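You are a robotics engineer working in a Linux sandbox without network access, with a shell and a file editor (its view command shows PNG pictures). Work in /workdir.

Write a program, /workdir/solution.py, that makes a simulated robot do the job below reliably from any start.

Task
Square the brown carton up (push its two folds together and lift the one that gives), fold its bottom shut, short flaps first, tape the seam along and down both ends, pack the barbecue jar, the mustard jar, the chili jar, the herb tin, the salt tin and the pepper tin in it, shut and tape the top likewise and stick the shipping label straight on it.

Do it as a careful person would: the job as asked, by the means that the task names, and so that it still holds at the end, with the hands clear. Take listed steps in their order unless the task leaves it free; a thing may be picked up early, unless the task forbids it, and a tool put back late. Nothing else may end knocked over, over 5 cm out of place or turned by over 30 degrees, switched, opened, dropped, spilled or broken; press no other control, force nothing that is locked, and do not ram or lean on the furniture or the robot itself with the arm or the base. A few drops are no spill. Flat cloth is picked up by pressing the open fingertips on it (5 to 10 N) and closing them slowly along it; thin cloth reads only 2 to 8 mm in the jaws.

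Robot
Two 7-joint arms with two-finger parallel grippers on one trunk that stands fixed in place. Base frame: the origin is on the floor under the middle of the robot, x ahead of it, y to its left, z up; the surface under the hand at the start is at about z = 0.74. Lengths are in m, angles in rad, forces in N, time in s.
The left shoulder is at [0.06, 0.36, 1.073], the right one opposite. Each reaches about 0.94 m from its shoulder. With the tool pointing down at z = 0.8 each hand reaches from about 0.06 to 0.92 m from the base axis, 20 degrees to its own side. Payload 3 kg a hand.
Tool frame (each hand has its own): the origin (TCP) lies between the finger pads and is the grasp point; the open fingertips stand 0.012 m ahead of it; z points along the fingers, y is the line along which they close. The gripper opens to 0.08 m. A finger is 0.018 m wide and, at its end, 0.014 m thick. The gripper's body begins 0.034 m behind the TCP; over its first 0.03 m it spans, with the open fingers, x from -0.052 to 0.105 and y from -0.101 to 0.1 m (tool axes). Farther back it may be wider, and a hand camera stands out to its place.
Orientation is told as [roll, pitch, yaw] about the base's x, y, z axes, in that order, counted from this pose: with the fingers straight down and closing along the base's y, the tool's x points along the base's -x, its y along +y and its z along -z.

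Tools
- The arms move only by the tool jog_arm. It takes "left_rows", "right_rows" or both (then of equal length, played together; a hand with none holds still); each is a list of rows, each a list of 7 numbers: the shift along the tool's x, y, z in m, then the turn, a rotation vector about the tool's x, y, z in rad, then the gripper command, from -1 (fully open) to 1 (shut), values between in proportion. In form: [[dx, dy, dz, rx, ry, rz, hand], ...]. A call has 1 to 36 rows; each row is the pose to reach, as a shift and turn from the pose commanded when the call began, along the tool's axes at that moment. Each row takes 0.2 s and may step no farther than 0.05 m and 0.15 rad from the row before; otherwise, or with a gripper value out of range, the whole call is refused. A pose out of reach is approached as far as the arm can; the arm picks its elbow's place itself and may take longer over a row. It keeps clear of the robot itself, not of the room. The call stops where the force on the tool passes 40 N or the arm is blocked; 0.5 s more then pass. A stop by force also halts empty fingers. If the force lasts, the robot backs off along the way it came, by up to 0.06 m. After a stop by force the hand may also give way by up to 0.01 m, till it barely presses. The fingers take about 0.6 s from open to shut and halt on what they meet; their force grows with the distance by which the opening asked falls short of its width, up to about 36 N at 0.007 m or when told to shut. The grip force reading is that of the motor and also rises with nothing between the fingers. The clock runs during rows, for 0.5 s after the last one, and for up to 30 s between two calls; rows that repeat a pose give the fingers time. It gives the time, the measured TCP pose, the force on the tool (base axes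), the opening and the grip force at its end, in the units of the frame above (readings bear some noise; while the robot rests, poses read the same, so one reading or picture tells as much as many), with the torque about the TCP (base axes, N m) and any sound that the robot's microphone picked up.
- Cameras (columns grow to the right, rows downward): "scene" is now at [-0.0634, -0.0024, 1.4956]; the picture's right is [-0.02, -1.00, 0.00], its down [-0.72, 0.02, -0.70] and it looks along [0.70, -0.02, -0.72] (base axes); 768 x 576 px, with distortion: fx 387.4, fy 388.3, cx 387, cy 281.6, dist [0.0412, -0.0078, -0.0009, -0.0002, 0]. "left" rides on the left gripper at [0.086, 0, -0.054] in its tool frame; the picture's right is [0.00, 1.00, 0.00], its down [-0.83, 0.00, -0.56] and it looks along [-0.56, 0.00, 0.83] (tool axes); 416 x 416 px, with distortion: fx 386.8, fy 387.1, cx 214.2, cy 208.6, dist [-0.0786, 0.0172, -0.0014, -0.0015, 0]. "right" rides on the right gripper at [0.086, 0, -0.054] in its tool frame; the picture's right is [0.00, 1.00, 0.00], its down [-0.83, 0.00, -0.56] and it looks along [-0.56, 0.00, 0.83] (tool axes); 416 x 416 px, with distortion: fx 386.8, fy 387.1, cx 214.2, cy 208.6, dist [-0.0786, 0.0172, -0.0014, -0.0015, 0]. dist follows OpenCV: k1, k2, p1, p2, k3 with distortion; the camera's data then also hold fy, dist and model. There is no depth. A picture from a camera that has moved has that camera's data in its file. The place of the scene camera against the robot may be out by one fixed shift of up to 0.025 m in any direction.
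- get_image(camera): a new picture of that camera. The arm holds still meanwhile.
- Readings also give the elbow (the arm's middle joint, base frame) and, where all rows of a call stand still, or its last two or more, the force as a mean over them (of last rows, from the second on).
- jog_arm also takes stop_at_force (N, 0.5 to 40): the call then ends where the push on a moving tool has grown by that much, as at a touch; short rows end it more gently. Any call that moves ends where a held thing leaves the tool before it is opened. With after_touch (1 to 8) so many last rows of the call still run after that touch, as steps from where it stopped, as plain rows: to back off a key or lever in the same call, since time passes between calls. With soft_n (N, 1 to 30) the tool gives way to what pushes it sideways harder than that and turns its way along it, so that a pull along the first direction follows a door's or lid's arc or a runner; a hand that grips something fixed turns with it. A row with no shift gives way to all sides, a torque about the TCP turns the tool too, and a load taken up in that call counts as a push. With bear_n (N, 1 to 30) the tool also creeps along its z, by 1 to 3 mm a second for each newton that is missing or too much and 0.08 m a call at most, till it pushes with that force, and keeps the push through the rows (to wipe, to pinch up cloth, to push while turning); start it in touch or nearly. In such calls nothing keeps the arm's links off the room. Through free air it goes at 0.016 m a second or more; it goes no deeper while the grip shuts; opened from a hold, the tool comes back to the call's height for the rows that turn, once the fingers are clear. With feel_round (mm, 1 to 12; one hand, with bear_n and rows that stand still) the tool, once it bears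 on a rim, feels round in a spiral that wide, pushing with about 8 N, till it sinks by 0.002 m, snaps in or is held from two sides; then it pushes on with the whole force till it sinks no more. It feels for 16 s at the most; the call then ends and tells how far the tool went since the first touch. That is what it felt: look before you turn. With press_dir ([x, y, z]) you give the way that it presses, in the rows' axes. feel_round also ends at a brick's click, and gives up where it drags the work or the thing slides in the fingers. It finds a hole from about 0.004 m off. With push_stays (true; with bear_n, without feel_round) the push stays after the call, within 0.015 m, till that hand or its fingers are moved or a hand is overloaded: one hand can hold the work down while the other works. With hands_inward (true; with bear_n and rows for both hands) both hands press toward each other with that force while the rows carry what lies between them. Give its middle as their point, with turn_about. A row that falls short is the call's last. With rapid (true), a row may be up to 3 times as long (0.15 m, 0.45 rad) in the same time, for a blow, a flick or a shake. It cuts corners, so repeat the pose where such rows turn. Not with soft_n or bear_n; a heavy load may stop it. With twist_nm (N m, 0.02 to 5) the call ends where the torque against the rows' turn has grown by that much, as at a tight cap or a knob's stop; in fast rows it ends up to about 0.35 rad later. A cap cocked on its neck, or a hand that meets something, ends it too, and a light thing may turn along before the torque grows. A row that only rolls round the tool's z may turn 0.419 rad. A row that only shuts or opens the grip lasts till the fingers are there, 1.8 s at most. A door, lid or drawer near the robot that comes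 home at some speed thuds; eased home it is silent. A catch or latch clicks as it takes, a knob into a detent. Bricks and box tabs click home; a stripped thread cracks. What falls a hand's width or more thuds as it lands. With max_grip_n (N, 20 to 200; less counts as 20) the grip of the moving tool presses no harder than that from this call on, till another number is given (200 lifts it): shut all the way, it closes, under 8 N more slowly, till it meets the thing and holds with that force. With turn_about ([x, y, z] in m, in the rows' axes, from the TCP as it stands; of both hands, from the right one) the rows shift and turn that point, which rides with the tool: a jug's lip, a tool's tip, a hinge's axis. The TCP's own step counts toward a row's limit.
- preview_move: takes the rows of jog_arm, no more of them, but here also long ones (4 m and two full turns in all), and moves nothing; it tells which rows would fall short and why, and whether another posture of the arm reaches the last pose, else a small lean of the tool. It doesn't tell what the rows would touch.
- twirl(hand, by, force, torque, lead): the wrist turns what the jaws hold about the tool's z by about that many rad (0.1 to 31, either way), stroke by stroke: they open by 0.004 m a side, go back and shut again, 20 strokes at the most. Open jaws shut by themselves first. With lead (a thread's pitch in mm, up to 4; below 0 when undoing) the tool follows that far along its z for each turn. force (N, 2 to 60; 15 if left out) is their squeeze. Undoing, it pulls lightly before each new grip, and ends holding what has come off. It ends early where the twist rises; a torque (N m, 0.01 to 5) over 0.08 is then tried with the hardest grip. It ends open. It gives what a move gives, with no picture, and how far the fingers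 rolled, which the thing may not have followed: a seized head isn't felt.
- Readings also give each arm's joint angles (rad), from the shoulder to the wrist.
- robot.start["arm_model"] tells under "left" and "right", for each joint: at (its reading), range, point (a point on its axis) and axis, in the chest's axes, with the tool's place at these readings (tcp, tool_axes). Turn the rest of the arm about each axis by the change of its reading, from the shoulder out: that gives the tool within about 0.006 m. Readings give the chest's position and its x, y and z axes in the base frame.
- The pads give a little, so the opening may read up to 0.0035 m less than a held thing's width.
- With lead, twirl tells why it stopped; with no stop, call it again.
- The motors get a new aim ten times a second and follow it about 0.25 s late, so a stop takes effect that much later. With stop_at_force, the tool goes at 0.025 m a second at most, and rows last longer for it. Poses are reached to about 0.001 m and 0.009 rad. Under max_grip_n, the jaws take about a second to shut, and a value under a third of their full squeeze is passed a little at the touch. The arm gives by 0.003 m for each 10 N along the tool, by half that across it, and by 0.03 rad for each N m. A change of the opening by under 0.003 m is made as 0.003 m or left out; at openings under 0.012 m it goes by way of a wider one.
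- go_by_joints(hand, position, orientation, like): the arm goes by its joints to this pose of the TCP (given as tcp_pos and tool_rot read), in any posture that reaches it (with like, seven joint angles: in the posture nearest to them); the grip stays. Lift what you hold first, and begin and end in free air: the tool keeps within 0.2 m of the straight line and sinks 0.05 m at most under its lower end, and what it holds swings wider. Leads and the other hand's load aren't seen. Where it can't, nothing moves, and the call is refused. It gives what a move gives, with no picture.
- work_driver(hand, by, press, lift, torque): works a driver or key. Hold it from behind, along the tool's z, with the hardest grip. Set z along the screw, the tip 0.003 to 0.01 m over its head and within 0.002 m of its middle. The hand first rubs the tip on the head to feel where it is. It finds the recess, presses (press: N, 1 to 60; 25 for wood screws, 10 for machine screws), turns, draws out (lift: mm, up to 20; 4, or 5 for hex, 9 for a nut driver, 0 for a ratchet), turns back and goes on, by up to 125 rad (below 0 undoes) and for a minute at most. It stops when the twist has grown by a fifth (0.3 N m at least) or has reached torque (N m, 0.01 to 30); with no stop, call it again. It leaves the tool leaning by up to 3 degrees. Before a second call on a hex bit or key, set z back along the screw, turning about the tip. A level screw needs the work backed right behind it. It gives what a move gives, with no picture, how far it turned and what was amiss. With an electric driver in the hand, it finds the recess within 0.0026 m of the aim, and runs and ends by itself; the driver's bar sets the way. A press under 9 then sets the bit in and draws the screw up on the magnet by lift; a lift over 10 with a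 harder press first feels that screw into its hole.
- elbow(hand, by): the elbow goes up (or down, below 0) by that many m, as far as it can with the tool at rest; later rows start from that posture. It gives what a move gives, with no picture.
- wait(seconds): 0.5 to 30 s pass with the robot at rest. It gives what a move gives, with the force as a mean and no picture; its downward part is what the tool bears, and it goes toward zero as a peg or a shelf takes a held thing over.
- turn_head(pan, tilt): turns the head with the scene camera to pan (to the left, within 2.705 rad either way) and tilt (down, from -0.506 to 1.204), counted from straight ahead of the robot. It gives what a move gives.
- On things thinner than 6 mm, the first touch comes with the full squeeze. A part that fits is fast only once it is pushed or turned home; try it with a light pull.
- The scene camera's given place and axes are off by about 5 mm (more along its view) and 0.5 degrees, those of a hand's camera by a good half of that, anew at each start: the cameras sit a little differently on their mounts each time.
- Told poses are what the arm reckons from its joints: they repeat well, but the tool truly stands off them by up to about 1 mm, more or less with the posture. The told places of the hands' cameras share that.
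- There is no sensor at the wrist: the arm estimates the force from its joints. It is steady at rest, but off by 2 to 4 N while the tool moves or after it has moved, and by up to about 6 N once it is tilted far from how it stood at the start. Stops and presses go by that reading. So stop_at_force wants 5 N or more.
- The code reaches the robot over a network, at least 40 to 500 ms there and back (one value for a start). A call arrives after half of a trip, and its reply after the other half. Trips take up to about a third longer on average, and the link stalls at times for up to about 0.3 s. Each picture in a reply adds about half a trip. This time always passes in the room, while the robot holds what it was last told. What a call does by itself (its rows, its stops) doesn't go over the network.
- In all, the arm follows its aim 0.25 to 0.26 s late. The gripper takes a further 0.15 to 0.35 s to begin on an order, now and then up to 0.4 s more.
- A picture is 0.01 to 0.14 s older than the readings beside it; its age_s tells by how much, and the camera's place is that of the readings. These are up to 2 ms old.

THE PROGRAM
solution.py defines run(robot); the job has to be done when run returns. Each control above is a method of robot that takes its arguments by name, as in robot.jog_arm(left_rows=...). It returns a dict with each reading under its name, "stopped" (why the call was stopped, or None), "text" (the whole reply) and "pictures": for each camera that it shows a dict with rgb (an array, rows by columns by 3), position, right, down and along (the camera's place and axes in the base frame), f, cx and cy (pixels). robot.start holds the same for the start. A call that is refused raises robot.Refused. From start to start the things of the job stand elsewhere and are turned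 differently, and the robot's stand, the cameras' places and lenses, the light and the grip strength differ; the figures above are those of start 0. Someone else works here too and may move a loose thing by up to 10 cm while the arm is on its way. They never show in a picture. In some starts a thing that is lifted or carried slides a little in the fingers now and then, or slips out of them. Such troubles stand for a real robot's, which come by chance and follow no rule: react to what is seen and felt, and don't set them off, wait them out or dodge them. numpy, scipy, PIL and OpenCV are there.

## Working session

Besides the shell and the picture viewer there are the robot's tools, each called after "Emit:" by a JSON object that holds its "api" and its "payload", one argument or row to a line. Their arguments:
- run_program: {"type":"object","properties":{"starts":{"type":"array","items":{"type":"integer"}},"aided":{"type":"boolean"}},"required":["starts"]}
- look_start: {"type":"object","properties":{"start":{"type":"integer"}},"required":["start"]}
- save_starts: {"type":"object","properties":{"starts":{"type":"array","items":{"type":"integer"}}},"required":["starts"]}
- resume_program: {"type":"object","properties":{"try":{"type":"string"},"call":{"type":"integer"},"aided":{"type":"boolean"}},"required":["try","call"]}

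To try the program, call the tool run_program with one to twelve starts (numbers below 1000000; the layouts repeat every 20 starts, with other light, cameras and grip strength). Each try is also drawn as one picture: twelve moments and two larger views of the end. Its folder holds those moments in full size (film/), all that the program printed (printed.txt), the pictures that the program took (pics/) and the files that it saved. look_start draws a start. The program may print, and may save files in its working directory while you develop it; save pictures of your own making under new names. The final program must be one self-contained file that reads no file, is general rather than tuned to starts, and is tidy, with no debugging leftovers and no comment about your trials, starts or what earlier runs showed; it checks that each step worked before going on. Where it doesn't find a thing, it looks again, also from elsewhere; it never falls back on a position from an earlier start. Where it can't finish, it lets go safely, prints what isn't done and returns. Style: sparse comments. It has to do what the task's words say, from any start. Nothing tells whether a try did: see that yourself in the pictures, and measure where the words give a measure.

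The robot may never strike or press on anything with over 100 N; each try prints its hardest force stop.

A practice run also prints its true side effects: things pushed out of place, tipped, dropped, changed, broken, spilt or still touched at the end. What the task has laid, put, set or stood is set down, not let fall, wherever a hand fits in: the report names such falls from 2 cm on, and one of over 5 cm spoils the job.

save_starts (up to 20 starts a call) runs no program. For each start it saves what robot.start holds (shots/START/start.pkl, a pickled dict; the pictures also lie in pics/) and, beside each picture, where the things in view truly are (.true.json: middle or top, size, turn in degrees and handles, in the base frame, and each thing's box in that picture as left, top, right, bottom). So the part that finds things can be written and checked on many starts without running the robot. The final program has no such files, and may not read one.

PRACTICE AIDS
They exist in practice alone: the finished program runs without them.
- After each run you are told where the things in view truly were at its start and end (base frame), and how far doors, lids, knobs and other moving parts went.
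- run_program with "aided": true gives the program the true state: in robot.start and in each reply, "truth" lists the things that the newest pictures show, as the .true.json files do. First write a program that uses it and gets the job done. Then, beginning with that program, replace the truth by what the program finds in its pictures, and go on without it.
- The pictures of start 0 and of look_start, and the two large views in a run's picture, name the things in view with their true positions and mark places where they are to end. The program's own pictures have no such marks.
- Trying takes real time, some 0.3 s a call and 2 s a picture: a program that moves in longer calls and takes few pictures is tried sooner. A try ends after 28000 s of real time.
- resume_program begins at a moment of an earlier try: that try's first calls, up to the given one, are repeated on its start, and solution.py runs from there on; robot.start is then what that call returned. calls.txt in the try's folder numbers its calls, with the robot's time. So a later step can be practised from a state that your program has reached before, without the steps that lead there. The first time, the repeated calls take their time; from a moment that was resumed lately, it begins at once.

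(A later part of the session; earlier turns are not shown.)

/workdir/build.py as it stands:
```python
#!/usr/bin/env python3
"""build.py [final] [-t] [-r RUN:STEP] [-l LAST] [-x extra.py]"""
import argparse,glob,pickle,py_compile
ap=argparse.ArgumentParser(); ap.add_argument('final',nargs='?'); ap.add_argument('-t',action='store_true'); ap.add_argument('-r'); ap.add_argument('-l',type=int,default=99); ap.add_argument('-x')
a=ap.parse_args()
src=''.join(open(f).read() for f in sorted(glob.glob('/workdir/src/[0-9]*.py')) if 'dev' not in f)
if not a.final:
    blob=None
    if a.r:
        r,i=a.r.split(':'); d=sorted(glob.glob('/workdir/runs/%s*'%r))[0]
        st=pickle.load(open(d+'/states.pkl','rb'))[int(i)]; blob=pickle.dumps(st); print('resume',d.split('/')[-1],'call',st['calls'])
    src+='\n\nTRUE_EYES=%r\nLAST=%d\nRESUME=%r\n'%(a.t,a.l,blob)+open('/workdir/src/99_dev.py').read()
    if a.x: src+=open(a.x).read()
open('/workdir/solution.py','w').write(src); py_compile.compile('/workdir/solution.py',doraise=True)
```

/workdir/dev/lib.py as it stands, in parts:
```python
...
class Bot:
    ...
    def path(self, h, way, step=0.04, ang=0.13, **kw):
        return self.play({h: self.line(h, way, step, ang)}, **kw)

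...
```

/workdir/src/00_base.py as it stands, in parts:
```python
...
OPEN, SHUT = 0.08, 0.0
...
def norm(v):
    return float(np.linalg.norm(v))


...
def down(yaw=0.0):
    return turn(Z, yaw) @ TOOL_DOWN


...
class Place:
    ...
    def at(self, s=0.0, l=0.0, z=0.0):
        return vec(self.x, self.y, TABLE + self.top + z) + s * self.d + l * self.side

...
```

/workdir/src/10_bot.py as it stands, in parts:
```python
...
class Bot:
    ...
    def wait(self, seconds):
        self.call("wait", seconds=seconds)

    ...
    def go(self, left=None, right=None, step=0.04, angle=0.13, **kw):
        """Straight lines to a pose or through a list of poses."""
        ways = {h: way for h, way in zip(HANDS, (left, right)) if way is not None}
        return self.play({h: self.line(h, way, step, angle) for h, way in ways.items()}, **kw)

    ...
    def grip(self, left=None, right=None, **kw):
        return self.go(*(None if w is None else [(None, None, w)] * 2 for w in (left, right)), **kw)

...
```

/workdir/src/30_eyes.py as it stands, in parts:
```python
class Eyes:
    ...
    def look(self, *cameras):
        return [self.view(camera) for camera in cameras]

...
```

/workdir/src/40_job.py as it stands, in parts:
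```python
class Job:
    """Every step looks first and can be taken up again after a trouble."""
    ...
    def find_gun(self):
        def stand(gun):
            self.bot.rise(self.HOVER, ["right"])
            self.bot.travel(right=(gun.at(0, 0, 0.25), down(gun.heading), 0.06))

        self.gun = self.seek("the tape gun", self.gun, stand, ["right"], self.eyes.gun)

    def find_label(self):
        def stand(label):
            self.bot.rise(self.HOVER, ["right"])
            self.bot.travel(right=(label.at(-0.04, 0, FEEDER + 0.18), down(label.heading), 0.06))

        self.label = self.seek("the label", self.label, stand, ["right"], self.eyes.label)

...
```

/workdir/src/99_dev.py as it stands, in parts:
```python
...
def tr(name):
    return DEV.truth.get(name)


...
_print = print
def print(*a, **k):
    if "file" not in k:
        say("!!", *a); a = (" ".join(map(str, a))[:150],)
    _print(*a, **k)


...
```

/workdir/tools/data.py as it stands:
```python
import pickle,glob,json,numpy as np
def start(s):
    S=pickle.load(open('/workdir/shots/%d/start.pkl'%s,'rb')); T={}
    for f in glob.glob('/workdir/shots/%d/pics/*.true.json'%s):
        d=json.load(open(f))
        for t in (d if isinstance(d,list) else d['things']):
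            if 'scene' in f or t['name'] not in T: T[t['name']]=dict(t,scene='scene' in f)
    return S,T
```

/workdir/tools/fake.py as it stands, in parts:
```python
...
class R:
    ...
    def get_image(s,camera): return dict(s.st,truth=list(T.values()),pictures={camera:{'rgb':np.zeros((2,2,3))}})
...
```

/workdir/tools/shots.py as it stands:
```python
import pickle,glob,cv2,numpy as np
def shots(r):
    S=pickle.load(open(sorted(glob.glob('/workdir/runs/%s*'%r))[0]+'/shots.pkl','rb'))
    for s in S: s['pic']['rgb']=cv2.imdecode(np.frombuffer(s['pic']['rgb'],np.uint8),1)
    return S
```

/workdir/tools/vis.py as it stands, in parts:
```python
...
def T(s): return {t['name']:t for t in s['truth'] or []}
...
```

```bash
cd /workdir && for s in 0 2 3 5 7; do echo "== $s"; grep -n -B0 '^!!\|BAD' runs/055_start$s/log.txt | cut -c1-150 | head -12; done; echo; n=$(grep -n '^!! tape the bottom' runs/055_start5/log.txt | head -1 | cut -d: -f1); sed -n "$((n-14)),$((n+12))p" runs/055_start5/log.txt | sed 's/  */ /g' | cut -c1-260
```

```text
== 0
317:!! pack the barbecue jar: a move fell short (stopped in row 5 (left hand): the held thing left the tool; the commanded pose is now the measured on
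--
532:!! tape the top: a move fell short (stopped in row 4 (right hand): the held thing left the tool; the commanded pose is now the measured one)
--
627:!! stick the label on: it found no way there; nothing moved
--
669:!! stick the label on: can't find the label
--
711:!! stick the label on: can't find the label
--
753:!! stick the label on: can't find the label
--
== 2
44:!! clear the work place: missed the chili jar
--
598:!! stick the label on: it found no way there; nothing moved
--
642:!! stick the label on: can't find the label
--
687:!! stick the label on: can't find the label
--
732:!! stick the label on: can't find the label
--
740:!! FAILED in stick the label on Trouble('gave up')
== 3
54:!! clear the work place: missed the mustard jar
--
74:!! clear the work place: a move fell short (stopped in row 4 (left hand): the held thing left the tool; the commanded pose is now the measured one)
--
230:   see box  [ 0.571  0.033 16.599] S0.79 0.79 err 5 mm -0.4 deg BAD [90. 90. 90. 90.] | bw=92.2 rw=87.8
--
606:!! stick the label on: it found no way there; nothing moved
--
648:!! stick the label on: can't find the label
--
691:!! stick the label on: can't find the label
--
== 5
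8:   see flat  [ 0.505 -0.104 -0.061] L0.97 S0.81 0.81 err 20 mm -0.1 deg BAD
--
235:!! tape the bottom: a move fell short (stopped in row 3 (left hand): the force on the tool passed its limit at 48 N (the readings are from after t
--
271:   see box  [ 0.445 -0.099 50.373] L0.56 S0.49 0.54 err 47 mm 89.4 deg BAD [ 89. -68.  34.  90.] | bbf=44.3
--
298:!! tape the bottom: can't find the carton
--
312:   see box  [ 0.445 -0.099 50.394] L0.56 S0.49 0.55 err 47 mm 89.4 deg BAD [ 89. -69.  34.  90.] | bbf=44.3
--
352:!! tape the bottom: can't find the carton
--
== 7
82:!! clear the work place: missed the pepper tin
--
266:!! tape the bottom: the roller doesn't find the carton
--
317:!! tape the bottom: the roller doesn't find the carton
--
375:!! tape the bottom: the roller doesn't find the carton
--
430:!! tape the bottom: the roller doesn't find the carton
--
448:!! FAILED in tape the bottom Trouble('gave up')

 214 457.5 attempt:851>tape:1396>take_gun:1334 | r [ 0.432 -0.436 1.06 ] F[ 1 0 -5] w0.0219 q[-0.3 -0.5 0. 2.6 0. 1.1 -0.4]
 215 461.4 attempt:851>tape:1398 | r [ 0.638 -0.393 1.156] F[ 0 -2 -4] w0.0219 q[-0.4 0.8 0. 1.1 1.1 2.4 1. ]
 216 465.1 attempt:851>tape:1398 | r [0.639 0.032 1.155] F[ 1 -3 -5] w0.0219 q[0.1 0.7 0.3 1.3 1.3 1.7 1.1]
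 217 467.3 attempt:851>tape:1398 | r [0.638 0.033 1.155] F[ 0 -2 -6] w0.0219 q[ 0.3 0.7 -0. 1.3 1.5 1.8 1.1]
 218 468.9 attempt:851>tape:1398 | r [0.647 0.038 1.079] F[ 1 -2 -5] w0.0219 q[ 0.3 0.8 -0. 1.3 1.4 1.8 1. ]
 219 470.2 attempt:851>tape:1398 | r [0.636 0.03 1.078] F[ 4 1 -5] w0.0222 q[ 0.3 0.7 -0. 1.4 1.4 1.8 1. ]
 220 473.6 attempt:851>tape:1398 | r [0.607 0.013 1.139] F[ 1 -3 -5] w0.0219 q[ 0.3 0.6 -0. 1.5 1.4 1.9 0.9]
 221 475.2 attempt:851>tape:1398 | r [0.607 0.012 1.135] F[ 1 -3 -5] w0.0219 q[ 0.3 0.6 -0. 1.5 1.4 1.9 0.9]
 222 476.2 attempt:851>tape:1398 | r [0.608 0.013 1.132] F[ 1 -3 -5] w0.0219 q[ 0.3 0.6 -0. 1.5 1.4 1.9 0.9]
 223 477.2 attempt:851>tape:1398 | r [0.608 0.013 1.131] F[ 1 -3 -2] w0.0219 q[ 0.3 0.6 -0. 1.5 1.4 1.9 0.9]
 224 478.3 attempt:851>tape:1398 | r [0.607 0.012 1.13 ] F[ 1 -4 2] w0.0219 q[ 0.3 0.6 -0. 1.5 1.4 1.8 0.9]
 225 479.6 attempt:851>tape:1398 | r [ 0.578 -0.006 1.13 ] F[ 2 -2 3] w0.0219 q[ 0.3 0.5 -0. 1.7 1.4 1.9 0.8]
 226 483.6 attempt:851>tape:1399>hold_box:1375 | l [0.462 0.003 0.955] F[-9 5 30] w0.0774 q[ 1.1 0.1 -0.2 2.4 1.4 0.1 -1.5]
 227 485.1 attempt:851>tape:1399>hold_box:1376 | l [0.462 0.002 0.956] F[1 1 5] w0.0750 q[ 1.1 0.1 -0.2 2.4 1.4 0.1 -1.5] >> stopped in row 3 (left hand): the force on the tool passed its limit at 48 N (the readings are from after the stop); the commanded pose
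!! tape the bottom: a move fell short (stopped in row 3 (left hand): the force on the tool passed its limit at 48 N (the readings are from after the stop); the commanded pose is now the measured one)
 228 487.5 attempt:856>let_go:873 | l [0.463 0.002 0.956] F[1 1 2] w0.0798 q[ 1.1 0.1 -0.2 2.4 1.4 0.1 -1.5]
 229 488.9 attempt:856>let_go:874 | l [0.452 0.017 1.008] F[ 2 -1 0] w0.0798 q[ 1. -0.1 -0.2 2.6 0.9 0.1 -1.1]
 230 489.9 attempt:856>let_go:875 | l [0.453 0.017 1.038] F[0 0 0] w0.0798 q[ 0.9 -0.2 -0.1 2.6 0.7 0.2 -0.9]
 231 490.9 attempt:856>let_go:878 | r [0.595 0.003 1.129] F[ 0 -3 -4] w0.0219 q[ 0.3 0.5 -0. 1.6 1.4 1.8 0.8]
 232 492.1 attempt:856>let_go:879 | r [0.596 0.004 1.196] F[ 1 -2 -5] w0.0219 q[ 0.3 0.5 -0. 1.5 1.4 1.9 0.9]
 233 494.5 attempt:856>let_go:880>return_gun:1339 | r [ 0.596 -0.284 1.195] F[ 1 -1 -6] w0.0219 q[-0.1 0.5 -0.2 1.5 1.2 2.3 0.8]
 234 498.2 attempt:856>let_go:880>return_gun:1339 | r [ 0.433 -0.437 1.027] F[ 3 -1 -4] w0.0219 q[-0. -0.5 -0.2 2.7 -0.1 1. -0.3]
 235 499.9 attempt:856>let_go:880>return_gun:1339 | r [ 0.433 -0.437 1.029] F[ 2 1 -4] w0.0219 q[-0.4 -0.5 0.2 2.7 0.1 1. -0.5]
 236 500.8 attempt:856>let_go:880>return_gun:1339 | r [ 0.432 -0.438 1.03 ] F[ 2 0 -4] w0.0219 q[-0.4 -0.5 0.2 2.7 0.1 1. -0.5]
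 237 503.2 attempt:856>let_go:880>return_gun:1340 | r [ 0.433 -0.437 0.788] F[ 2 0 -1] w0.0219 q[-0.4 0.2 0.1 2.8 -0.2 0.1 -0.2]
 238 505.5 attempt:856>let_go:880>return_gun:1341 | r [ 0.433 -0.437 0.771] F[1 0 1] w0.0219 q[-0.4 0.3 0.1 2.7 -0.3 0.1 -0.2] >> stopped in row 7 (right hand): the force on the tool changed by as much as was asked; the commanded pose now lies on the row's lin
 239 507.3 attempt:856>let_go:880>return_gun:1342 | r [ 0.432 -0.437 0.771] F[2 1 0] w0.0600 q[-0.4 0.3 0.1 2.7 -0.3 0.1 -0.2]
```

```bash
cd /workdir && n=$(grep -n '^!! tape the bottom' runs/055_start7/log.txt | head -1 | cut -d: -f1); sed -n "$((n-24)),$((n+1))p" runs/055_start7/log.txt | sed 's/  */ /g' | cut -c1-200
```

```text
 231 452.7 96>take_gun:1327>find_label:971>seek:891 | r [ 0.668 -0.509 0.996] F[-1 1 0] w0.0600 q[-0.1 0.3 -0.2 1.9 0.1 1. -0.3]
 232 454.2 96>take_gun:1327>find_label:971>seek:891 | r [ 0.667 -0.509 0.995] F[-2 3 -1] w0.0600 q[-0.4 0.3 0.2 1.9 -0.1 1. -0.2]
 233 455.0 96>take_gun:1327>find_label:971>seek:891 | r [ 0.668 -0.509 0.996] F[-1 2 0] w0.0600 q[-0.4 0.3 0.2 1.9 -0.1 1. -0.2]
 see label [ 0.711 -0.509 0.044] L0.74 S0.69 0.69 err 1 mm 0.0 deg 
 235 457.0 1396>take_gun:1328>find_gun:964>seek:891 | r [ 0.58 -0.385 0.99 ] F[0 2 0] w0.0600 q[-0.3 0. 0.3 2.3 -0. 0.9 -0.2]
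 236 457.8 1396>take_gun:1328>find_gun:964>seek:891 | r [ 0.58 -0.384 0.99 ] F[1 3 0] w0.0600 q[-0.3 0. 0.3 2.3 -0. 0.9 -0.2]
 see gun [ 0.581 -0.387 10.297] S0.99 0.99 
 238 459.8 51>tape:1396>take_gun:1333>grip_gun:1308 | r [ 0.582 -0.386 0.806] F[0 2 0] w0.0600 q[-0.3 0.4 0.2 2.3 -0.2 0.4 -0.1]
 239 461.9 51>tape:1396>take_gun:1333>grip_gun:1309 | r [ 0.582 -0.386 0.77 ] F[-2 2 1] w0.0600 q[-0.2 0.5 0.2 2.3 -0.2 0.4 -0.1]
 240 463.8 51>tape:1396>take_gun:1333>grip_gun:1310 | r [ 0.582 -0.386 0.769] F[-2 1 1] w0.0221 q[-0.2 0.5 0.2 2.3 -0.2 0.4 -0.1]
 241 466.6 attempt:851>tape:1396>take_gun:1334 | r [ 0.581 -0.387 1.06 ] F[-2 3 -3] w0.0221 q[-0.3 -0.1 0.2 2.2 0. 1. -0.2]
 242 470.4 attempt:851>tape:1398 | r [ 0.718 -0.356 1.156] F[-5 5 -4] w0.0221 q[-0.5 0.9 0.4 0.9 1.1 2.1 1.2]
 243 473.1 attempt:851>tape:1398 | r [0.719 0.031 1.154] F[-3 4 -3] w0.0221 q[-0. 0.9 0.5 1.1 1.2 1.5 1.2]
 244 474.7 attempt:851>tape:1398 | r [0.717 0.032 1.155] F[-4 4 -3] w0.0221 q[0.2 0.8 0. 1.1 1.5 1.7 1.2]
 245 476.2 attempt:851>tape:1398 | r [0.727 0.034 1.079] F[-4 5 -4] w0.0221 q[0.2 1. 0. 1. 1.5 1.7 1.1]
 246 477.4 attempt:851>tape:1398 | r [0.714 0.03 1.077] F[-1 7 -3] w0.0221 q[0.2 0.9 0. 1.2 1.5 1.7 1.1]
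 247 480.8 attempt:851>tape:1398 | r [0.684 0.017 1.139] F[-3 5 -2] w0.0221 q[ 0.2 0.7 -0. 1.3 1.5 1.7 1. ]
 248 482.3 attempt:851>tape:1398 | r [0.684 0.017 1.135] F[-3 3 -2] w0.0221 q[ 0.2 0.7 -0. 1.3 1.5 1.7 1. ]
 249 483.1 attempt:851>tape:1398 | r [0.683 0.017 1.133] F[-4 3 -2] w0.0221 q[ 0.2 0.7 -0. 1.3 1.5 1.7 1. ]
 250 484.0 attempt:851>tape:1398 | r [0.684 0.018 1.131] F[-4 2 -3] w0.0221 q[ 0.2 0.7 -0. 1.3 1.5 1.7 1. ]
 251 484.8 attempt:851>tape:1398 | r [0.684 0.017 1.13 ] F[-3 3 -3] w0.0221 q[ 0.2 0.7 -0. 1.3 1.5 1.7 1. ]
 252 485.7 attempt:851>tape:1398 | r [0.684 0.017 1.127] F[-5 4 -2] w0.0221 q[ 0.2 0.7 -0. 1.3 1.5 1.7 1. ]
 253 486.6 attempt:851>tape:1398 | r [0.684 0.018 1.126] F[-5 4 -4] w0.0221 q[ 0.2 0.7 -0. 1.3 1.5 1.7 1. ]
 254 487.4 attempt:851>tape:1398 | r [0.684 0.018 1.124] F[-5 6 -2] w0.0221 q[ 0.2 0.7 -0. 1.3 1.5 1.7 1. ]
!! tape the bottom: the roller doesn't find the carton
 255 488.7 attempt:856>let_go:873 | l [ 0.5 -0.057 0.94 ] F[-3 -2 16] w0.0445 q[ 0.5 0.3 0.2 2. -0.1 0.8 1.2]
```

```bash
cd /workdir && ls runs/055_start7/film; grep -n "see \|!!" runs/055_start7/log.txt | sed -n '/tucked/,$p' | head -3; awk '$1>=215 && $1<=231 || /see/ && p {p=($1>=215&&$1<=231)||/see/; print}' runs/055_start7/log.txt | sed 's/  */ /g' | cut -c1-200 | head -30; python3 - <<'E'
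import sys; sys.path.insert(0,'/workdir/tools')
from vis import *
for r in ('055_start7','055_start5','055_start1'):
  for s in shots(r):
    t=T(s).get('red tape gun')
    if t: print(r,s['call'],t['centre'],t['yaw'],t['handles'],t['size']); break
E
```

```text
00_0s.png
01_31s.png
02_54s.png
03_89s.png
04_112s.png
05_156s.png
06_199s.png
07_321s.png
08_439s.png
09_604s.png
10_709s.png
11_771s.png
 217 429.8 attempt:851>tape:1393>stand_beside:949 | r [ 0.665 -0.28 1.13 ] F[-2 3 1] w0.0800 q[-0.1 0.2 0.1 1.7 0.2 1.4 -1.9]
 218 430.6 attempt:851>tape:1393>stand_beside:949 | r [ 0.664 -0.281 1.13 ] F[-2 3 0] w0.0800 q[-0.1 0.2 0.1 1.7 0.2 1.4 -1.9]
 219 433.9 attempt:851>tape:1394>press_seam:1365 | l [0.499 0.019 1.051] F[-1 0 0] w0.0796 q[ 0.1 0. 0.5 2.1 -0. 1. 1.1]
 220 435.2 attempt:851>tape:1394>press_seam:1365 | l [0.499 0.019 1.053] F[-2 0 0] w0.0796 q[ 0.4 0. 0.3 2.1 -0. 1. 1. ]
 221 436.3 attempt:851>tape:1394>press_seam:1365 | l [ 0.499 -0.056 1.052] F[-1 0 0] w0.0796 q[ 0.5 0.2 0.3 1.9 -0.1 1.1 1.2]
 222 437.7 attempt:851>tape:1394>press_seam:1366 | l [ 0.499 -0.056 1.004] F[-2 1 0] w0.0796 q[ 0.5 0.2 0.3 1.9 -0.1 1. 1.2]
 223 438.9 attempt:851>tape:1394>press_seam:1367 | l [ 0.5 -0.056 0.992] F[-3 -1 2] w0.0796 q[ 0.5 0.3 0.3 2. -0.1 0.9 1.2]
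 224 443.2 attempt:851>tape:1394>press_seam:1368 | l [ 0.5 -0.056 0.941] F[-1 2 9] w0.0256 q[ 0.5 0.3 0.2 2. -0.1 0.8 1.2]
 225 444.6 attempt:851>tape:1394>press_seam:1369 | l [ 0.5 -0.057 0.94 ] F[-2 2 16] w0.0256 q[ 0.5 0.3 0.2 2. -0.1 0.8 1.2]
 226 445.7 5>find_box:957>seek:891>stand_beside:949 | r [ 0.664 -0.357 1.129] F[-3 4 -1] w0.0800 q[-0.1 0.2 0.1 1.7 0.2 1.4 -2. ]
 227 446.6 5>find_box:957>seek:891>stand_beside:949 | r [ 0.663 -0.357 1.13 ] F[-2 3 0] w0.0800 q[-0.1 0.2 0.1 1.7 0.2 1.4 -2. ]
 228 447.6 5>find_box:957>seek:891>stand_beside:949 | r [ 0.663 -0.28 1.13 ] F[-2 2 1] w0.0800 q[-0.1 0.2 0.1 1.7 0.2 1.3 -1.9]
 see box [ 0.564 -0.029 21.562] S0.80 0.80 err 1 mm 0.6 deg [90. 90. 90. 90.] | 
 230 449.0 96>take_gun:1327>find_label:971>seek:891 | r [ 0.663 -0.356 1.13 ] F[-3 3 -1] w0.0800 q[-0.1 0.2 0.1 1.7 0.2 1.4 -2. ]
 231 452.7 96>take_gun:1327>find_label:971>seek:891 | r [ 0.668 -0.509 0.996] F[-1 1 0] w0.0600 q[-0.1 0.3 -0.2 1.9 0.1 1. -0.3]
 232 454.2 96>take_gun:1327>find_label:971>seek:891 | r [ 0.667 -0.509 0.995] F[-2 3 -1] w0.0600 q[-0.4 0.3 0.2 1.9 -0.1 1. -0.2]
 233 455.0 96>take_gun:1327>find_label:971>seek:891 | r [ 0.668 -0.509 0.996] F[-1 2 0] w0.0600 q[-0.4 0.3 0.2 1.9 -0.1 1. -0.2]
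 see label [ 0.711 -0.509 0.044] L0.74 S0.69 0.69 err 1 mm 0.0 deg 
 235 457.0 1396>take_gun:1328>find_gun:964>seek:891 | r [ 0.58 -0.385 0.99 ] F[0 2 0] w0.0600 q[-0.3 0. 0.3 2.3 -0. 0.9 -0.2]
 236 457.8 1396>take_gun:1328>find_gun:964>seek:891 | r [ 0.58 -0.384 0.99 ] F[1 3 0] w0.0600 q[-0.3 0. 0.3 2.3 -0. 0.9 -0.2]
 see gun [ 0.581 -0.387 10.297] S0.99 0.99 
 267 510.3 381>find_box:957>seek:891>stand_over:945 | l [ 0.5 -0.056 1.037] F[-2 -2 -1] w0.0460 q[ 0.5 0.2 0.2 1.9 -0.1 1. 1.2] | r [ 0.583 -0.385 1.045] F[0 3 0] w0.0600 q[-0.2 -0. 0.2 2.2 0. 1. -0.2
 268 513.6 381>find_box:957>seek:891>stand_over:946 | l [0.504 0.125 1.137] F[-2 -2 1] w0.0800 q[ 0.4 -0.2 0.1 2.1 0. 1.2 -0.7] | r [ 0.624 -0.182 1.145] F[0 0 0] w0.0800 q[-0. 0.1 0.3 1.8 -0. 1.3 -1.
 269 514.4 381>find_box:957>seek:891>stand_over:946 | l [0.504 0.124 1.146] F[-2 0 -1] w0.0800 q[ 0.4 -0.2 0.1 2.1 0. 1.2 -0.7] | r [ 0.625 -0.182 1.145] F[ 0 -1 0] w0.0800 q[-0. 0.1 0.3 1.8 -0. 1.3 -
 see box [ 0.563 -0.034 18.378] L0.65 S0.58 0.91 err 0 mm 0.4 deg [46. 45. 90. 90.] | bbf=44.9 fbf=44.9 lbf=86.9 rbf=86.9
 280 531.9 5>find_box:957>seek:891>stand_beside:949 | r [ 0.647 -0.357 1.131] F[-1 2 1] w0.0800 q[-0.2 0.1 0.2 1.7 0.2 1.3 -2. ]
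 281 532.8 5>find_box:957>seek:891>stand_beside:949 | r [ 0.647 -0.357 1.13 ] F[-1 2 1] w0.0800 q[-0.2 0.1 0.2 1.7 0.2 1.3 -2. ]
 282 533.9 5>find_box:957>seek:891>stand_beside:949 | r [ 0.648 -0.291 1.13 ] F[-4 1 0] w0.0800 q[-0.2 0.1 0.2 1.7 0.2 1.3 -1.9]
 see box [ 0.562 -0.033 18.617] S0.80 0.80 err 1 mm 0.6 deg [90. 90. 90. 90.] | 
 284 535.2 96>take_gun:1327>find_label:971>seek:891 | r [ 0.648 -0.358 1.13 ] F[ 0 3 -2] w0.0800 q[-0.2 0.1 0.2 1.7 0.2 1.3 -2. ]
055_start7 14 [0.634, -0.361, 0.769] 10.0 [[0.545, -0.394, 0.769]] [0.307, 0.125, 0.058]
055_start5 7 [0.484, -0.411, 0.769] 10.0 [[0.395, -0.444, 0.769]] [0.307, 0.125, 0.058]
055_start1 114 [0.633, -0.415, 0.769] -8.0 [[0.538, -0.42, 0.769]] [0.307, 0.125, 0.058]
```

View /workdir/runs/055_start7/film.png

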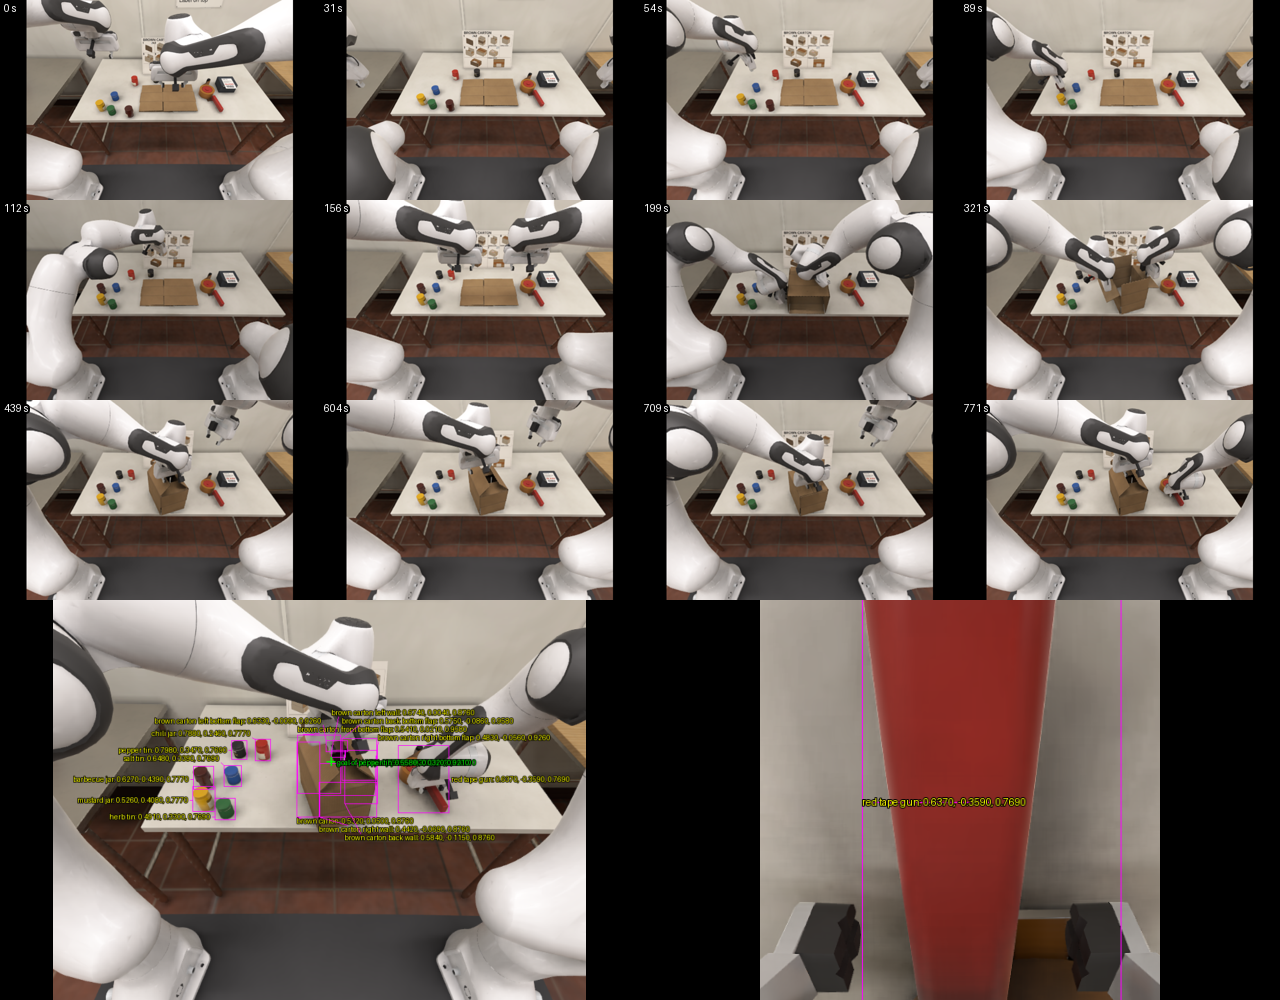

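```bash
cd /workdir && cat > solution.py <<'E'
def run(robot):
    robot.turn_head(pan=0.0,tilt=0.65)
    for c in ("scene","right","left"):
        r=robot.get_image(camera=c)
        for t in r.get("truth") or []:
            if "gun" in t["name"] or "inside" in t["name"]: print(c,{k:t[k] for k in t if k in ("name","centre","top","yaw","handles")})
    print(r["right_tcp_pos"],r["right_tool_rot"],r["right_torque"],r["right_finger_force"],r["right_grip_width"])
E
for s in 0 1 2 3 5 7; do echo "== $s"; grep "tape:1398" runs/055_start$s/log.txt | sed -n '3,12p' | sed 's/  */ /g' | awk '{printf "%s;", $0}' | sed 's/[0-9]* [0-9.]* attempt:851>tape:1398 | r //g; s/q\[[^]]*\]//g; s/w0.0//g; s/0\././g'; echo; done
```

```text
== 0
 [.71 .07 1.155] F[-3 -1 -7] 220 ; [.721 .074 1.078] F[-5 -1 -6] 220 ; [.708 .069 1.078] F[ 2 1 -6] 220  >> heard: rip; [.678 .057 1.14 ] F[-2 -1 -4] 220  >> heard: rip; [.677 .058 1.139] F[-2 -2 5] 220  >> heard: rip; [.677 .058 1.139] F[-2 -2 3] 220 ; [.677 .058 1.139] F[-2 -2 3] 220 ; [.677 .057 1.139] F[-2 -2 1] 220 ; [.644 .045 1.14 ] F[-3 0 3] 220  >> heard: rip; [.645 .045 1.14 ] F[-3 -1 1] 220 ;
== 1
 [.725 .03 1.155] F[-3 3 -5] 220 ; [.734 .033 1.078] F[-4 2 -4] 220 ; [.722 .028 1.077] F[ 3 6 -5] 220  >> heard: rip; [.69 .017 1.142] F[-2 3 4] 220  >> heard: rip, rip; [.69 .017 1.142] F[-1 4 10] 220 ; [.69 .016 1.142] F[-2 3 7] 220 ; [.69 .017 1.142] F[-2 3 5] 220 ; [.658 .005 1.142] F[0 2 6] 220  >> heard: rip; [.657 .004 1.142] F[-1 2 3] 220 ; [ .711 -.36 1.07 ] F[-4 3 -7] 220 ;
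== 2
 [.695 .087 1.152] F[ 4 0 -7] 220 ; [.697 .087 1.155] F[ 3 -1 -8] 220 ; [.705 .09 1.078] F[ 3 0 -6] 220 ; [.693 .085 1.078] F[ 8 3 -7] 220  >> heard: rip; [.661 .073 1.142] F[4 2 0] 220  >> heard: rip, rip; [.661 .074 1.142] F[ 3 1 10] 220 ; [.661 .073 1.142] F[4 2 6] 220 ; [.661 .074 1.142] F[6 1 3] 220 ; [.661 .073 1.142] F[5 2 0] 220 ; [.628 .061 1.142] F[ 2 -2 2] 220  >> heard: rip;
== 3
 [.729 .079 1.155] F[ 3 -1 -6] 219 ; [.739 .084 1.078] F[ 2 0 -6] 219 ; [.726 .079 1.077] F[10 2 -6] 219 ; [.694 .071 1.143] F[4 1 2] 219  >> heard: rip, rip; [.693 .071 1.142] F[ 4 0 10] 219 ; [.694 .071 1.142] F[4 0 6] 219 ; [.694 .071 1.143] F[4 0 3] 219 ; [.694 .071 1.143] F[4 0 3] 219 ; [.694 .071 1.143] F[3 1 2] 219 ; [.659 .061 1.143] F[4 1 4] 219  >> heard: rip;
== 5
 [.638 .033 1.155] F[ 0 -2 -6] 219 ; [.647 .038 1.079] F[ 1 -2 -5] 219 ; [.636 .03 1.078] F[ 4 1 -5] 222 ; [.607 .013 1.139] F[ 1 -3 -5] 219 ; [.607 .012 1.135] F[ 1 -3 -5] 219 ; [.608 .013 1.132] F[ 1 -3 -5] 219 ; [.608 .013 1.131] F[ 1 -3 -2] 219 ; [.607 .012 1.13 ] F[ 1 -4 2] 219 ; [ .578 -.006 1.13 ] F[ 2 -2 3] 219 ;
== 7
 [.717 .032 1.155] F[-4 4 -3] 221 ; [.727 .034 1.079] F[-4 5 -4] 221 ; [.714 .03 1.077] F[-1 7 -3] 221 ; [.684 .017 1.139] F[-3 5 -2] 221 ; [.684 .017 1.135] F[-3 3 -2] 221 ; [.683 .017 1.133] F[-4 3 -2] 221 ; [.684 .018 1.131] F[-4 2 -3] 221 ; [.684 .017 1.13 ] F[-3 3 -3] 221 ; [.684 .017 1.127] F[-5 4 -2] 221 ; [.684 .018 1.126] F[-5 4 -4] 221 ;
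```

Emit:
{"api": "resume_program", "payload": {
  "try": "055_start7",
  "call": 251,
  "aided": true
}}

```text
start 7: the program crashed; ended at 487 s after 4 calls; force stops 0; side effects: mo carton back bottom is still touched; mo carton front bottom is still touched; mo gun is still touched; picture: runs/056_start7/film.png
truly, at the start (base frame, m): brown carton middle [0.635, 0.035, 0.742], turned -90.0 degrees; barbecue jar middle [0.475, 0.208, 0.777], turned 119.0 degrees; brown carton inside top [0.59, 0.035, 0.828], turned -90.0 degrees; mustard jar middle [0.526, 0.408, 0.777], turned 84.0 degrees; chili jar middle [0.788, 0.212, 0.777], turned 158.0 degrees; herb tin middle [0.491, 0.33, 0.769], turned 177.0 degrees; salt tin middle [0.621, 0.337, 0.769], turned -174.0 degrees; pepper tin middle [0.824, 0.04, 0.769], turned -138.0 degrees; shipping label middle [0.71, -0.51, 0.815], turned -90.0 degrees; brown carton back bottom flap middle [0.541, -0.135, 0.752], turned to 0.0 degrees (shut 90.0, open 0.0); brown carton front bottom flap middle [0.541, 0.035, 0.742], turned to 0.0 degrees (shut 90.0, open 0.0); brown carton right bottom flap middle [0.545, -0.17, 0.745], turned to -0.0 degrees (shut 90.0, open 0.0); brown carton left bottom flap middle [0.545, 0.07, 0.749], turned to 0.0 degrees (shut 90.0, open 0.0); brown carton back wall middle [0.635, -0.135, 0.752], turned to 178.0 degrees (shut 90.0, open 0.0); brown carton left wall middle [0.635, 0.07, 0.749], turned to 2.0 degrees (shut 90.0, open 0.0)
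truly, at the end (base frame, m): brown carton middle [0.532, 0.049, 0.876], turned -159.0 degrees; barbecue jar middle [0.627, 0.439, 0.777], turned 117.0 degrees; mustard jar middle [0.526, 0.408, 0.777], turned 84.0 degrees; chili jar middle [0.788, 0.246, 0.777], turned 160.0 degrees; herb tin middle [0.491, 0.33, 0.769], turned 177.0 degrees; salt tin middle [0.648, 0.339, 0.769], turned -174.0 degrees; pepper tin middle [0.798, 0.347, 0.769], turned -141.0 degrees; shipping label middle [0.71, -0.51, 0.815], turned -90.0 degrees; brown carton right bottom flap middle [0.491, -0.06, 0.923], turned to 90.0 degrees (shut 90.0, open 0.0); brown carton back bottom flap middle [0.58, -0.072, 0.927], turned to 90.3 degrees (shut 90.0, open 0.0); brown carton right wall middle [0.451, -0.076, 0.876], turned to 89.9 degrees (shut 90.0, open 0.0); red tape gun middle [0.695, 0.051, 1.083], turned 100.0 degrees; brown carton front bottom flap middle [0.548, 0.009, 0.927], turned to 90.3 degrees (shut 90.0, open 0.0); brown carton back wall middle [0.596, -0.113, 0.876], turned to 90.1 degrees (shut 90.0, open 0.0); brown carton right top flap middle [0.451, -0.076, 0.786], turned to 0.0 degrees (shut 90.0, open 0.0); brown carton front top flap middle [0.532, 0.049, 0.783], turned to -0.0 degrees (shut 90.0, open 0.0)
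truly, parts that move: brown carton back bottom flap turns from 90 (shut) to 0 (open) degrees: 0 at the start, -110.1 to 90.3 on the way, 90.3 at the end; brown carton front bottom flap turns from 90 (shut) to 0 (open) degrees: 0 at the start, -109.9 to 90.3 on the way, 90.3 at the end; brown carton right bottom flap turns from 90 (shut) to 0 (open) degrees: -0 at the start, -0.1 to 108.3 on the way, 90 at the end; brown carton left bottom flap turns from 90 (shut) to 0 (open) degrees: 0 at the start, 0 to 106.7 on the way, 90 at the end; brown carton back wall turns from 90 (shut) to 0 (open) degrees: 178 at the start, 48.1 to 178 on the way, 90.1 at the end; brown carton left wall turns from 90 (shut) to 0 (open) degrees: 2 at the start, 2 to 131.9 on the way, 89 at the end; brown carton left top flap turns from 90 (shut) to 0 (open) degrees: 0 at the start, 0 to 0 on the way, -0 at the end; brown carton front top flap turns from 90 (shut) to 0 (open) degrees: 0 at the start, -0.4 to 1.7 on the way, -0 at the end
scene {'name': 'brown carton inside', 'top': [0.564, -0.032, 0.921], 'yaw': -159.0}
scene {'name': 'red tape gun', 'centre': [0.695, 0.051, 1.083], 'yaw': 100.0, 'handles': [[0.687, 0.0, 1.163]]}
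right {'name': 'red tape gun', 'centre': [0.695, 0.051, 1.083], 'yaw': 100.0, 'handles': [[0.687, 0.0, 1.163]]}
left {'name': 'red tape gun', 'centre': [0.695, 0.051, 1.083], 'yaw': 100.0, 'handles': [[0.687, 0.0, 1.163]]}
Traceback (most recent call last):
  File "solution.py", line 7, in run
    print(r["right_tcp_pos"],r["right_tool_rot"],r["right_torque"],r["right_finger_force"],r["right_grip_width"])
          ~^^^^^^^^^^^^^^^^^
KeyError: 'right_tcp_pos'
```

```bash
cd /workdir && ls runs/056_start7/pics; python3 - <<'E'
import sys; sys.path.insert(0,'/workdir/tools')
from vis import *
fs=sorted(glob.glob('/workdir/runs/056_start7/pics/*.png'))[-3:]
ims=[np.array(Image.open(f).convert('RGB')) for f in fs]
a=cv2.resize(ims[0][60:400,200:600],None,fx=2.2,fy=2.2)
b=np.vstack([cv2.resize(i,(374,374)) for i in ims[1:]])
Image.fromarray(np.hstack([a,b])).save('/workdir/v/a.png')
for r in (0,1,2,3,5,7):
    S=shots('055_start%d'%r); print(r,sorted({round(s['read']['left_finger_force']) for s in S}),sorted({round(s['read']['right_finger_force']) for s in S}))
E
```

```text
292_scene.json
292_scene.png
293_right.json
293_right.png
294_left.json
294_left.png
0 [0, 34, 36] [0, 34]
1 [0, 1, 33, 34] [0, 31]
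2 [0, 32, 34] [0, 33]
3 [0, 40, 41, 42] [0, 40]
5 [0] [0]
7 [0, 1] [0]
```

View /workdir/v/a.png

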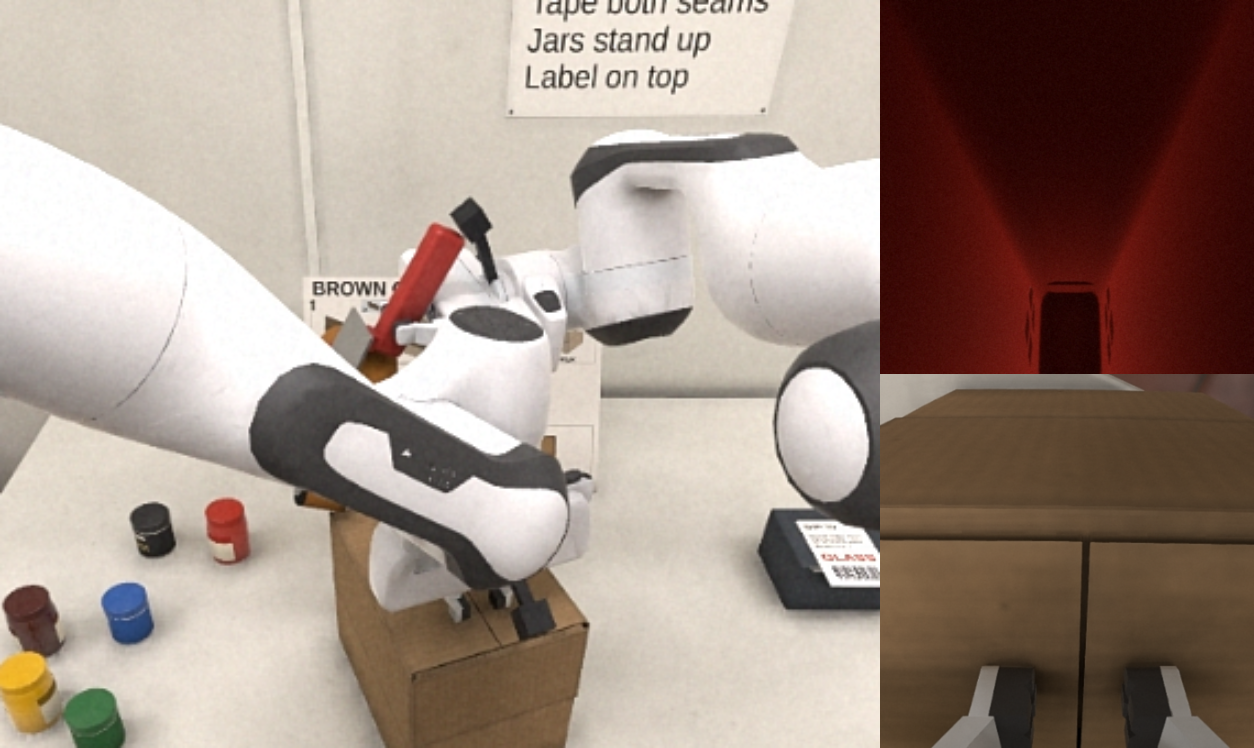

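```bash
cd /workdir && cat > /tmp/x.py <<'E'

def exp(self):
    bot=self.bot
    self.find_label(); self.find_gun(); home=self.gun
    for fwd,h in ((0,0.029),(0.012,0.029),(0.022,0.029),(0.022,0.022),(0.0,0.018)):
        self.find_gun(); g=self.gun
        bot.go(right=(g.at(fwd,0,0.066),down(g.heading),0.04))
        st=bot.go(right=g.at(fwd,0,h),stop_at_force=10,may_stop=True)
        bot.grip(right=SHUT)
        t0=np.array(bot.last["right_torque"])
        bot.go(right=g.at(fwd,0,h+0.08),step=0.01)
        out=[]
        for k in range(2):
            v=self.eyes.look("right"); t=tr("red tape gun"); c,hd=np.array(t["centre"]),np.array(t["handles"][0])
            out.append("%.1f"%np.degrees(np.arcsin((hd-c)[2]/norm(hd-c))))
            if not k: bot.wait(5)
        _print(fwd,h,st,"grip %.1f"%bot.last["right_finger_force"],"torque",np.array(bot.last["right_torque"])-t0,"droop",out)
        bot.go(right=g.at(fwd,0,h+0.001),step=0.005,may_stop=True)
        bot.grip(right=0.04)
        bot.go(right=g.at(fwd,0,0.1))
Job.steps=lambda self:[("x",None)]*6+[("exp",partial(exp,self))]
E
./build.py -r 055_start7:6 -x /tmp/x.py
```

```text
resume 055_start7 call 212
```

Emit:
{"api": "resume_program", "payload": {
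  "try": "055_start7",
  "call": 212,
  "aided": true
}}

```text
start 7: the program ran to its end; ended at 553 s after 76 calls; force stops 0; side effects: none; picture: runs/057_start7/film.png
truly, at the start (base frame, m): brown carton middle [0.635, 0.035, 0.742], turned -90.0 degrees; barbecue jar middle [0.475, 0.208, 0.777], turned 119.0 degrees; brown carton inside top [0.59, 0.035, 0.828], turned -90.0 degrees; mustard jar middle [0.526, 0.408, 0.777], turned 84.0 degrees; chili jar middle [0.788, 0.212, 0.777], turned 158.0 degrees; herb tin middle [0.491, 0.33, 0.769], turned 177.0 degrees; salt tin middle [0.621, 0.337, 0.769], turned -174.0 degrees; pepper tin middle [0.824, 0.04, 0.769], turned -138.0 degrees; shipping label middle [0.71, -0.51, 0.815], turned -90.0 degrees; brown carton back bottom flap middle [0.541, -0.135, 0.752], turned to 0.0 degrees (shut 90.0, open 0.0); brown carton front bottom flap middle [0.541, 0.035, 0.742], turned to 0.0 degrees (shut 90.0, open 0.0); brown carton right bottom flap middle [0.545, -0.17, 0.745], turned to -0.0 degrees (shut 90.0, open 0.0); brown carton left bottom flap middle [0.545, 0.07, 0.749], turned to 0.0 degrees (shut 90.0, open 0.0); brown carton back wall middle [0.635, -0.135, 0.752], turned to 178.0 degrees (shut 90.0, open 0.0); brown carton left wall middle [0.635, 0.07, 0.749], turned to 2.0 degrees (shut 90.0, open 0.0)
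truly, at the end (base frame, m): brown carton middle [0.533, 0.051, 0.876], turned -158.0 degrees; barbecue jar middle [0.627, 0.439, 0.777], turned 117.0 degrees; mustard jar middle [0.526, 0.408, 0.777], turned 84.0 degrees; chili jar middle [0.788, 0.246, 0.777], turned 160.0 degrees; herb tin middle [0.491, 0.33, 0.769], turned 177.0 degrees; salt tin middle [0.648, 0.339, 0.769], turned -174.0 degrees; pepper tin middle [0.798, 0.347, 0.769], turned -141.0 degrees; red tape gun middle [0.635, -0.359, 0.769], turned 12.0 degrees; label feeder middle [0.736, -0.51, 0.777], turned -90.0 degrees; brown carton front bottom flap middle [0.544, 0.024, 0.959], turned to 42.2 degrees (shut 90.0, open 0.0); brown carton back wall middle [0.594, -0.111, 0.876], turned to 91.0 degrees (shut 90.0, open 0.0); brown carton left bottom flap middle [0.636, 0.0, 0.925], turned to 87.6 degrees (shut 90.0, open 0.0); brown carton back top flap middle [0.594, -0.11, 0.783], turned to 1.3 degrees (shut 90.0, open 0.0); brown carton right bottom flap middle [0.491, -0.059, 0.925], turned to 87.7 degrees (shut 90.0, open 0.0); brown carton back bottom flap middle [0.583, -0.083, 0.958], turned to 43.5 degrees (shut 90.0, open 0.0); brown carton left wall middle [0.677, 0.015, 0.876], turned to 89.0 degrees (shut 90.0, open 0.0)
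truly, parts that move: brown carton back bottom flap turns from 90 (shut) to 0 (open) degrees: 0 at the start, -110.1 to 88.6 on the way, 43.5 at the end; brown carton front bottom flap turns from 90 (shut) to 0 (open) degrees: 0 at the start, -109.9 to 87.4 on the way, 42.2 at the end; brown carton right bottom flap turns from 90 (shut) to 0 (open) degrees: -0 at the start, -0.1 to 108.3 on the way, 87.7 at the end; brown carton left bottom flap turns from 90 (shut) to 0 (open) degrees: 0 at the start, 0 to 106.7 on the way, 87.6 at the end; brown carton back wall turns from 90 (shut) to 0 (open) degrees: 178 at the start, 48.1 to 178 on the way, 91 at the end; brown carton left wall turns from 90 (shut) to 0 (open) degrees: 2 at the start, 2 to 131.9 on the way, 89 at the end; brown carton left top flap turns from 90 (shut) to 0 (open) degrees: 0 at the start, 0 to 0 on the way, -0 at the end; brown carton front top flap turns from 90 (shut) to 0 (open) degrees: 0 at the start, -0.4 to 1.7 on the way, -0.1 at the end
0 0.029 False grip 21.3 torque [-0.07 -0.15  0.08] droop ['23.6', '23.6']
0.012 0.029 False grip 20.9 torque [-0.18  0.33  0.03] droop ['0.6', '0.6']
0.022 0.029 False grip 21.2 torque [-0.22  0.05 -0.02] droop ['0.6', '0.6']
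0.022 0.022 False grip 20.8 torque [0.28 0.03 0.04] droop ['3.0', '3.0']
0.0 0.018 False grip 20.8 torque [-0.47 -0.03  0.01] droop ['18.8', '18.9']
END exp
```

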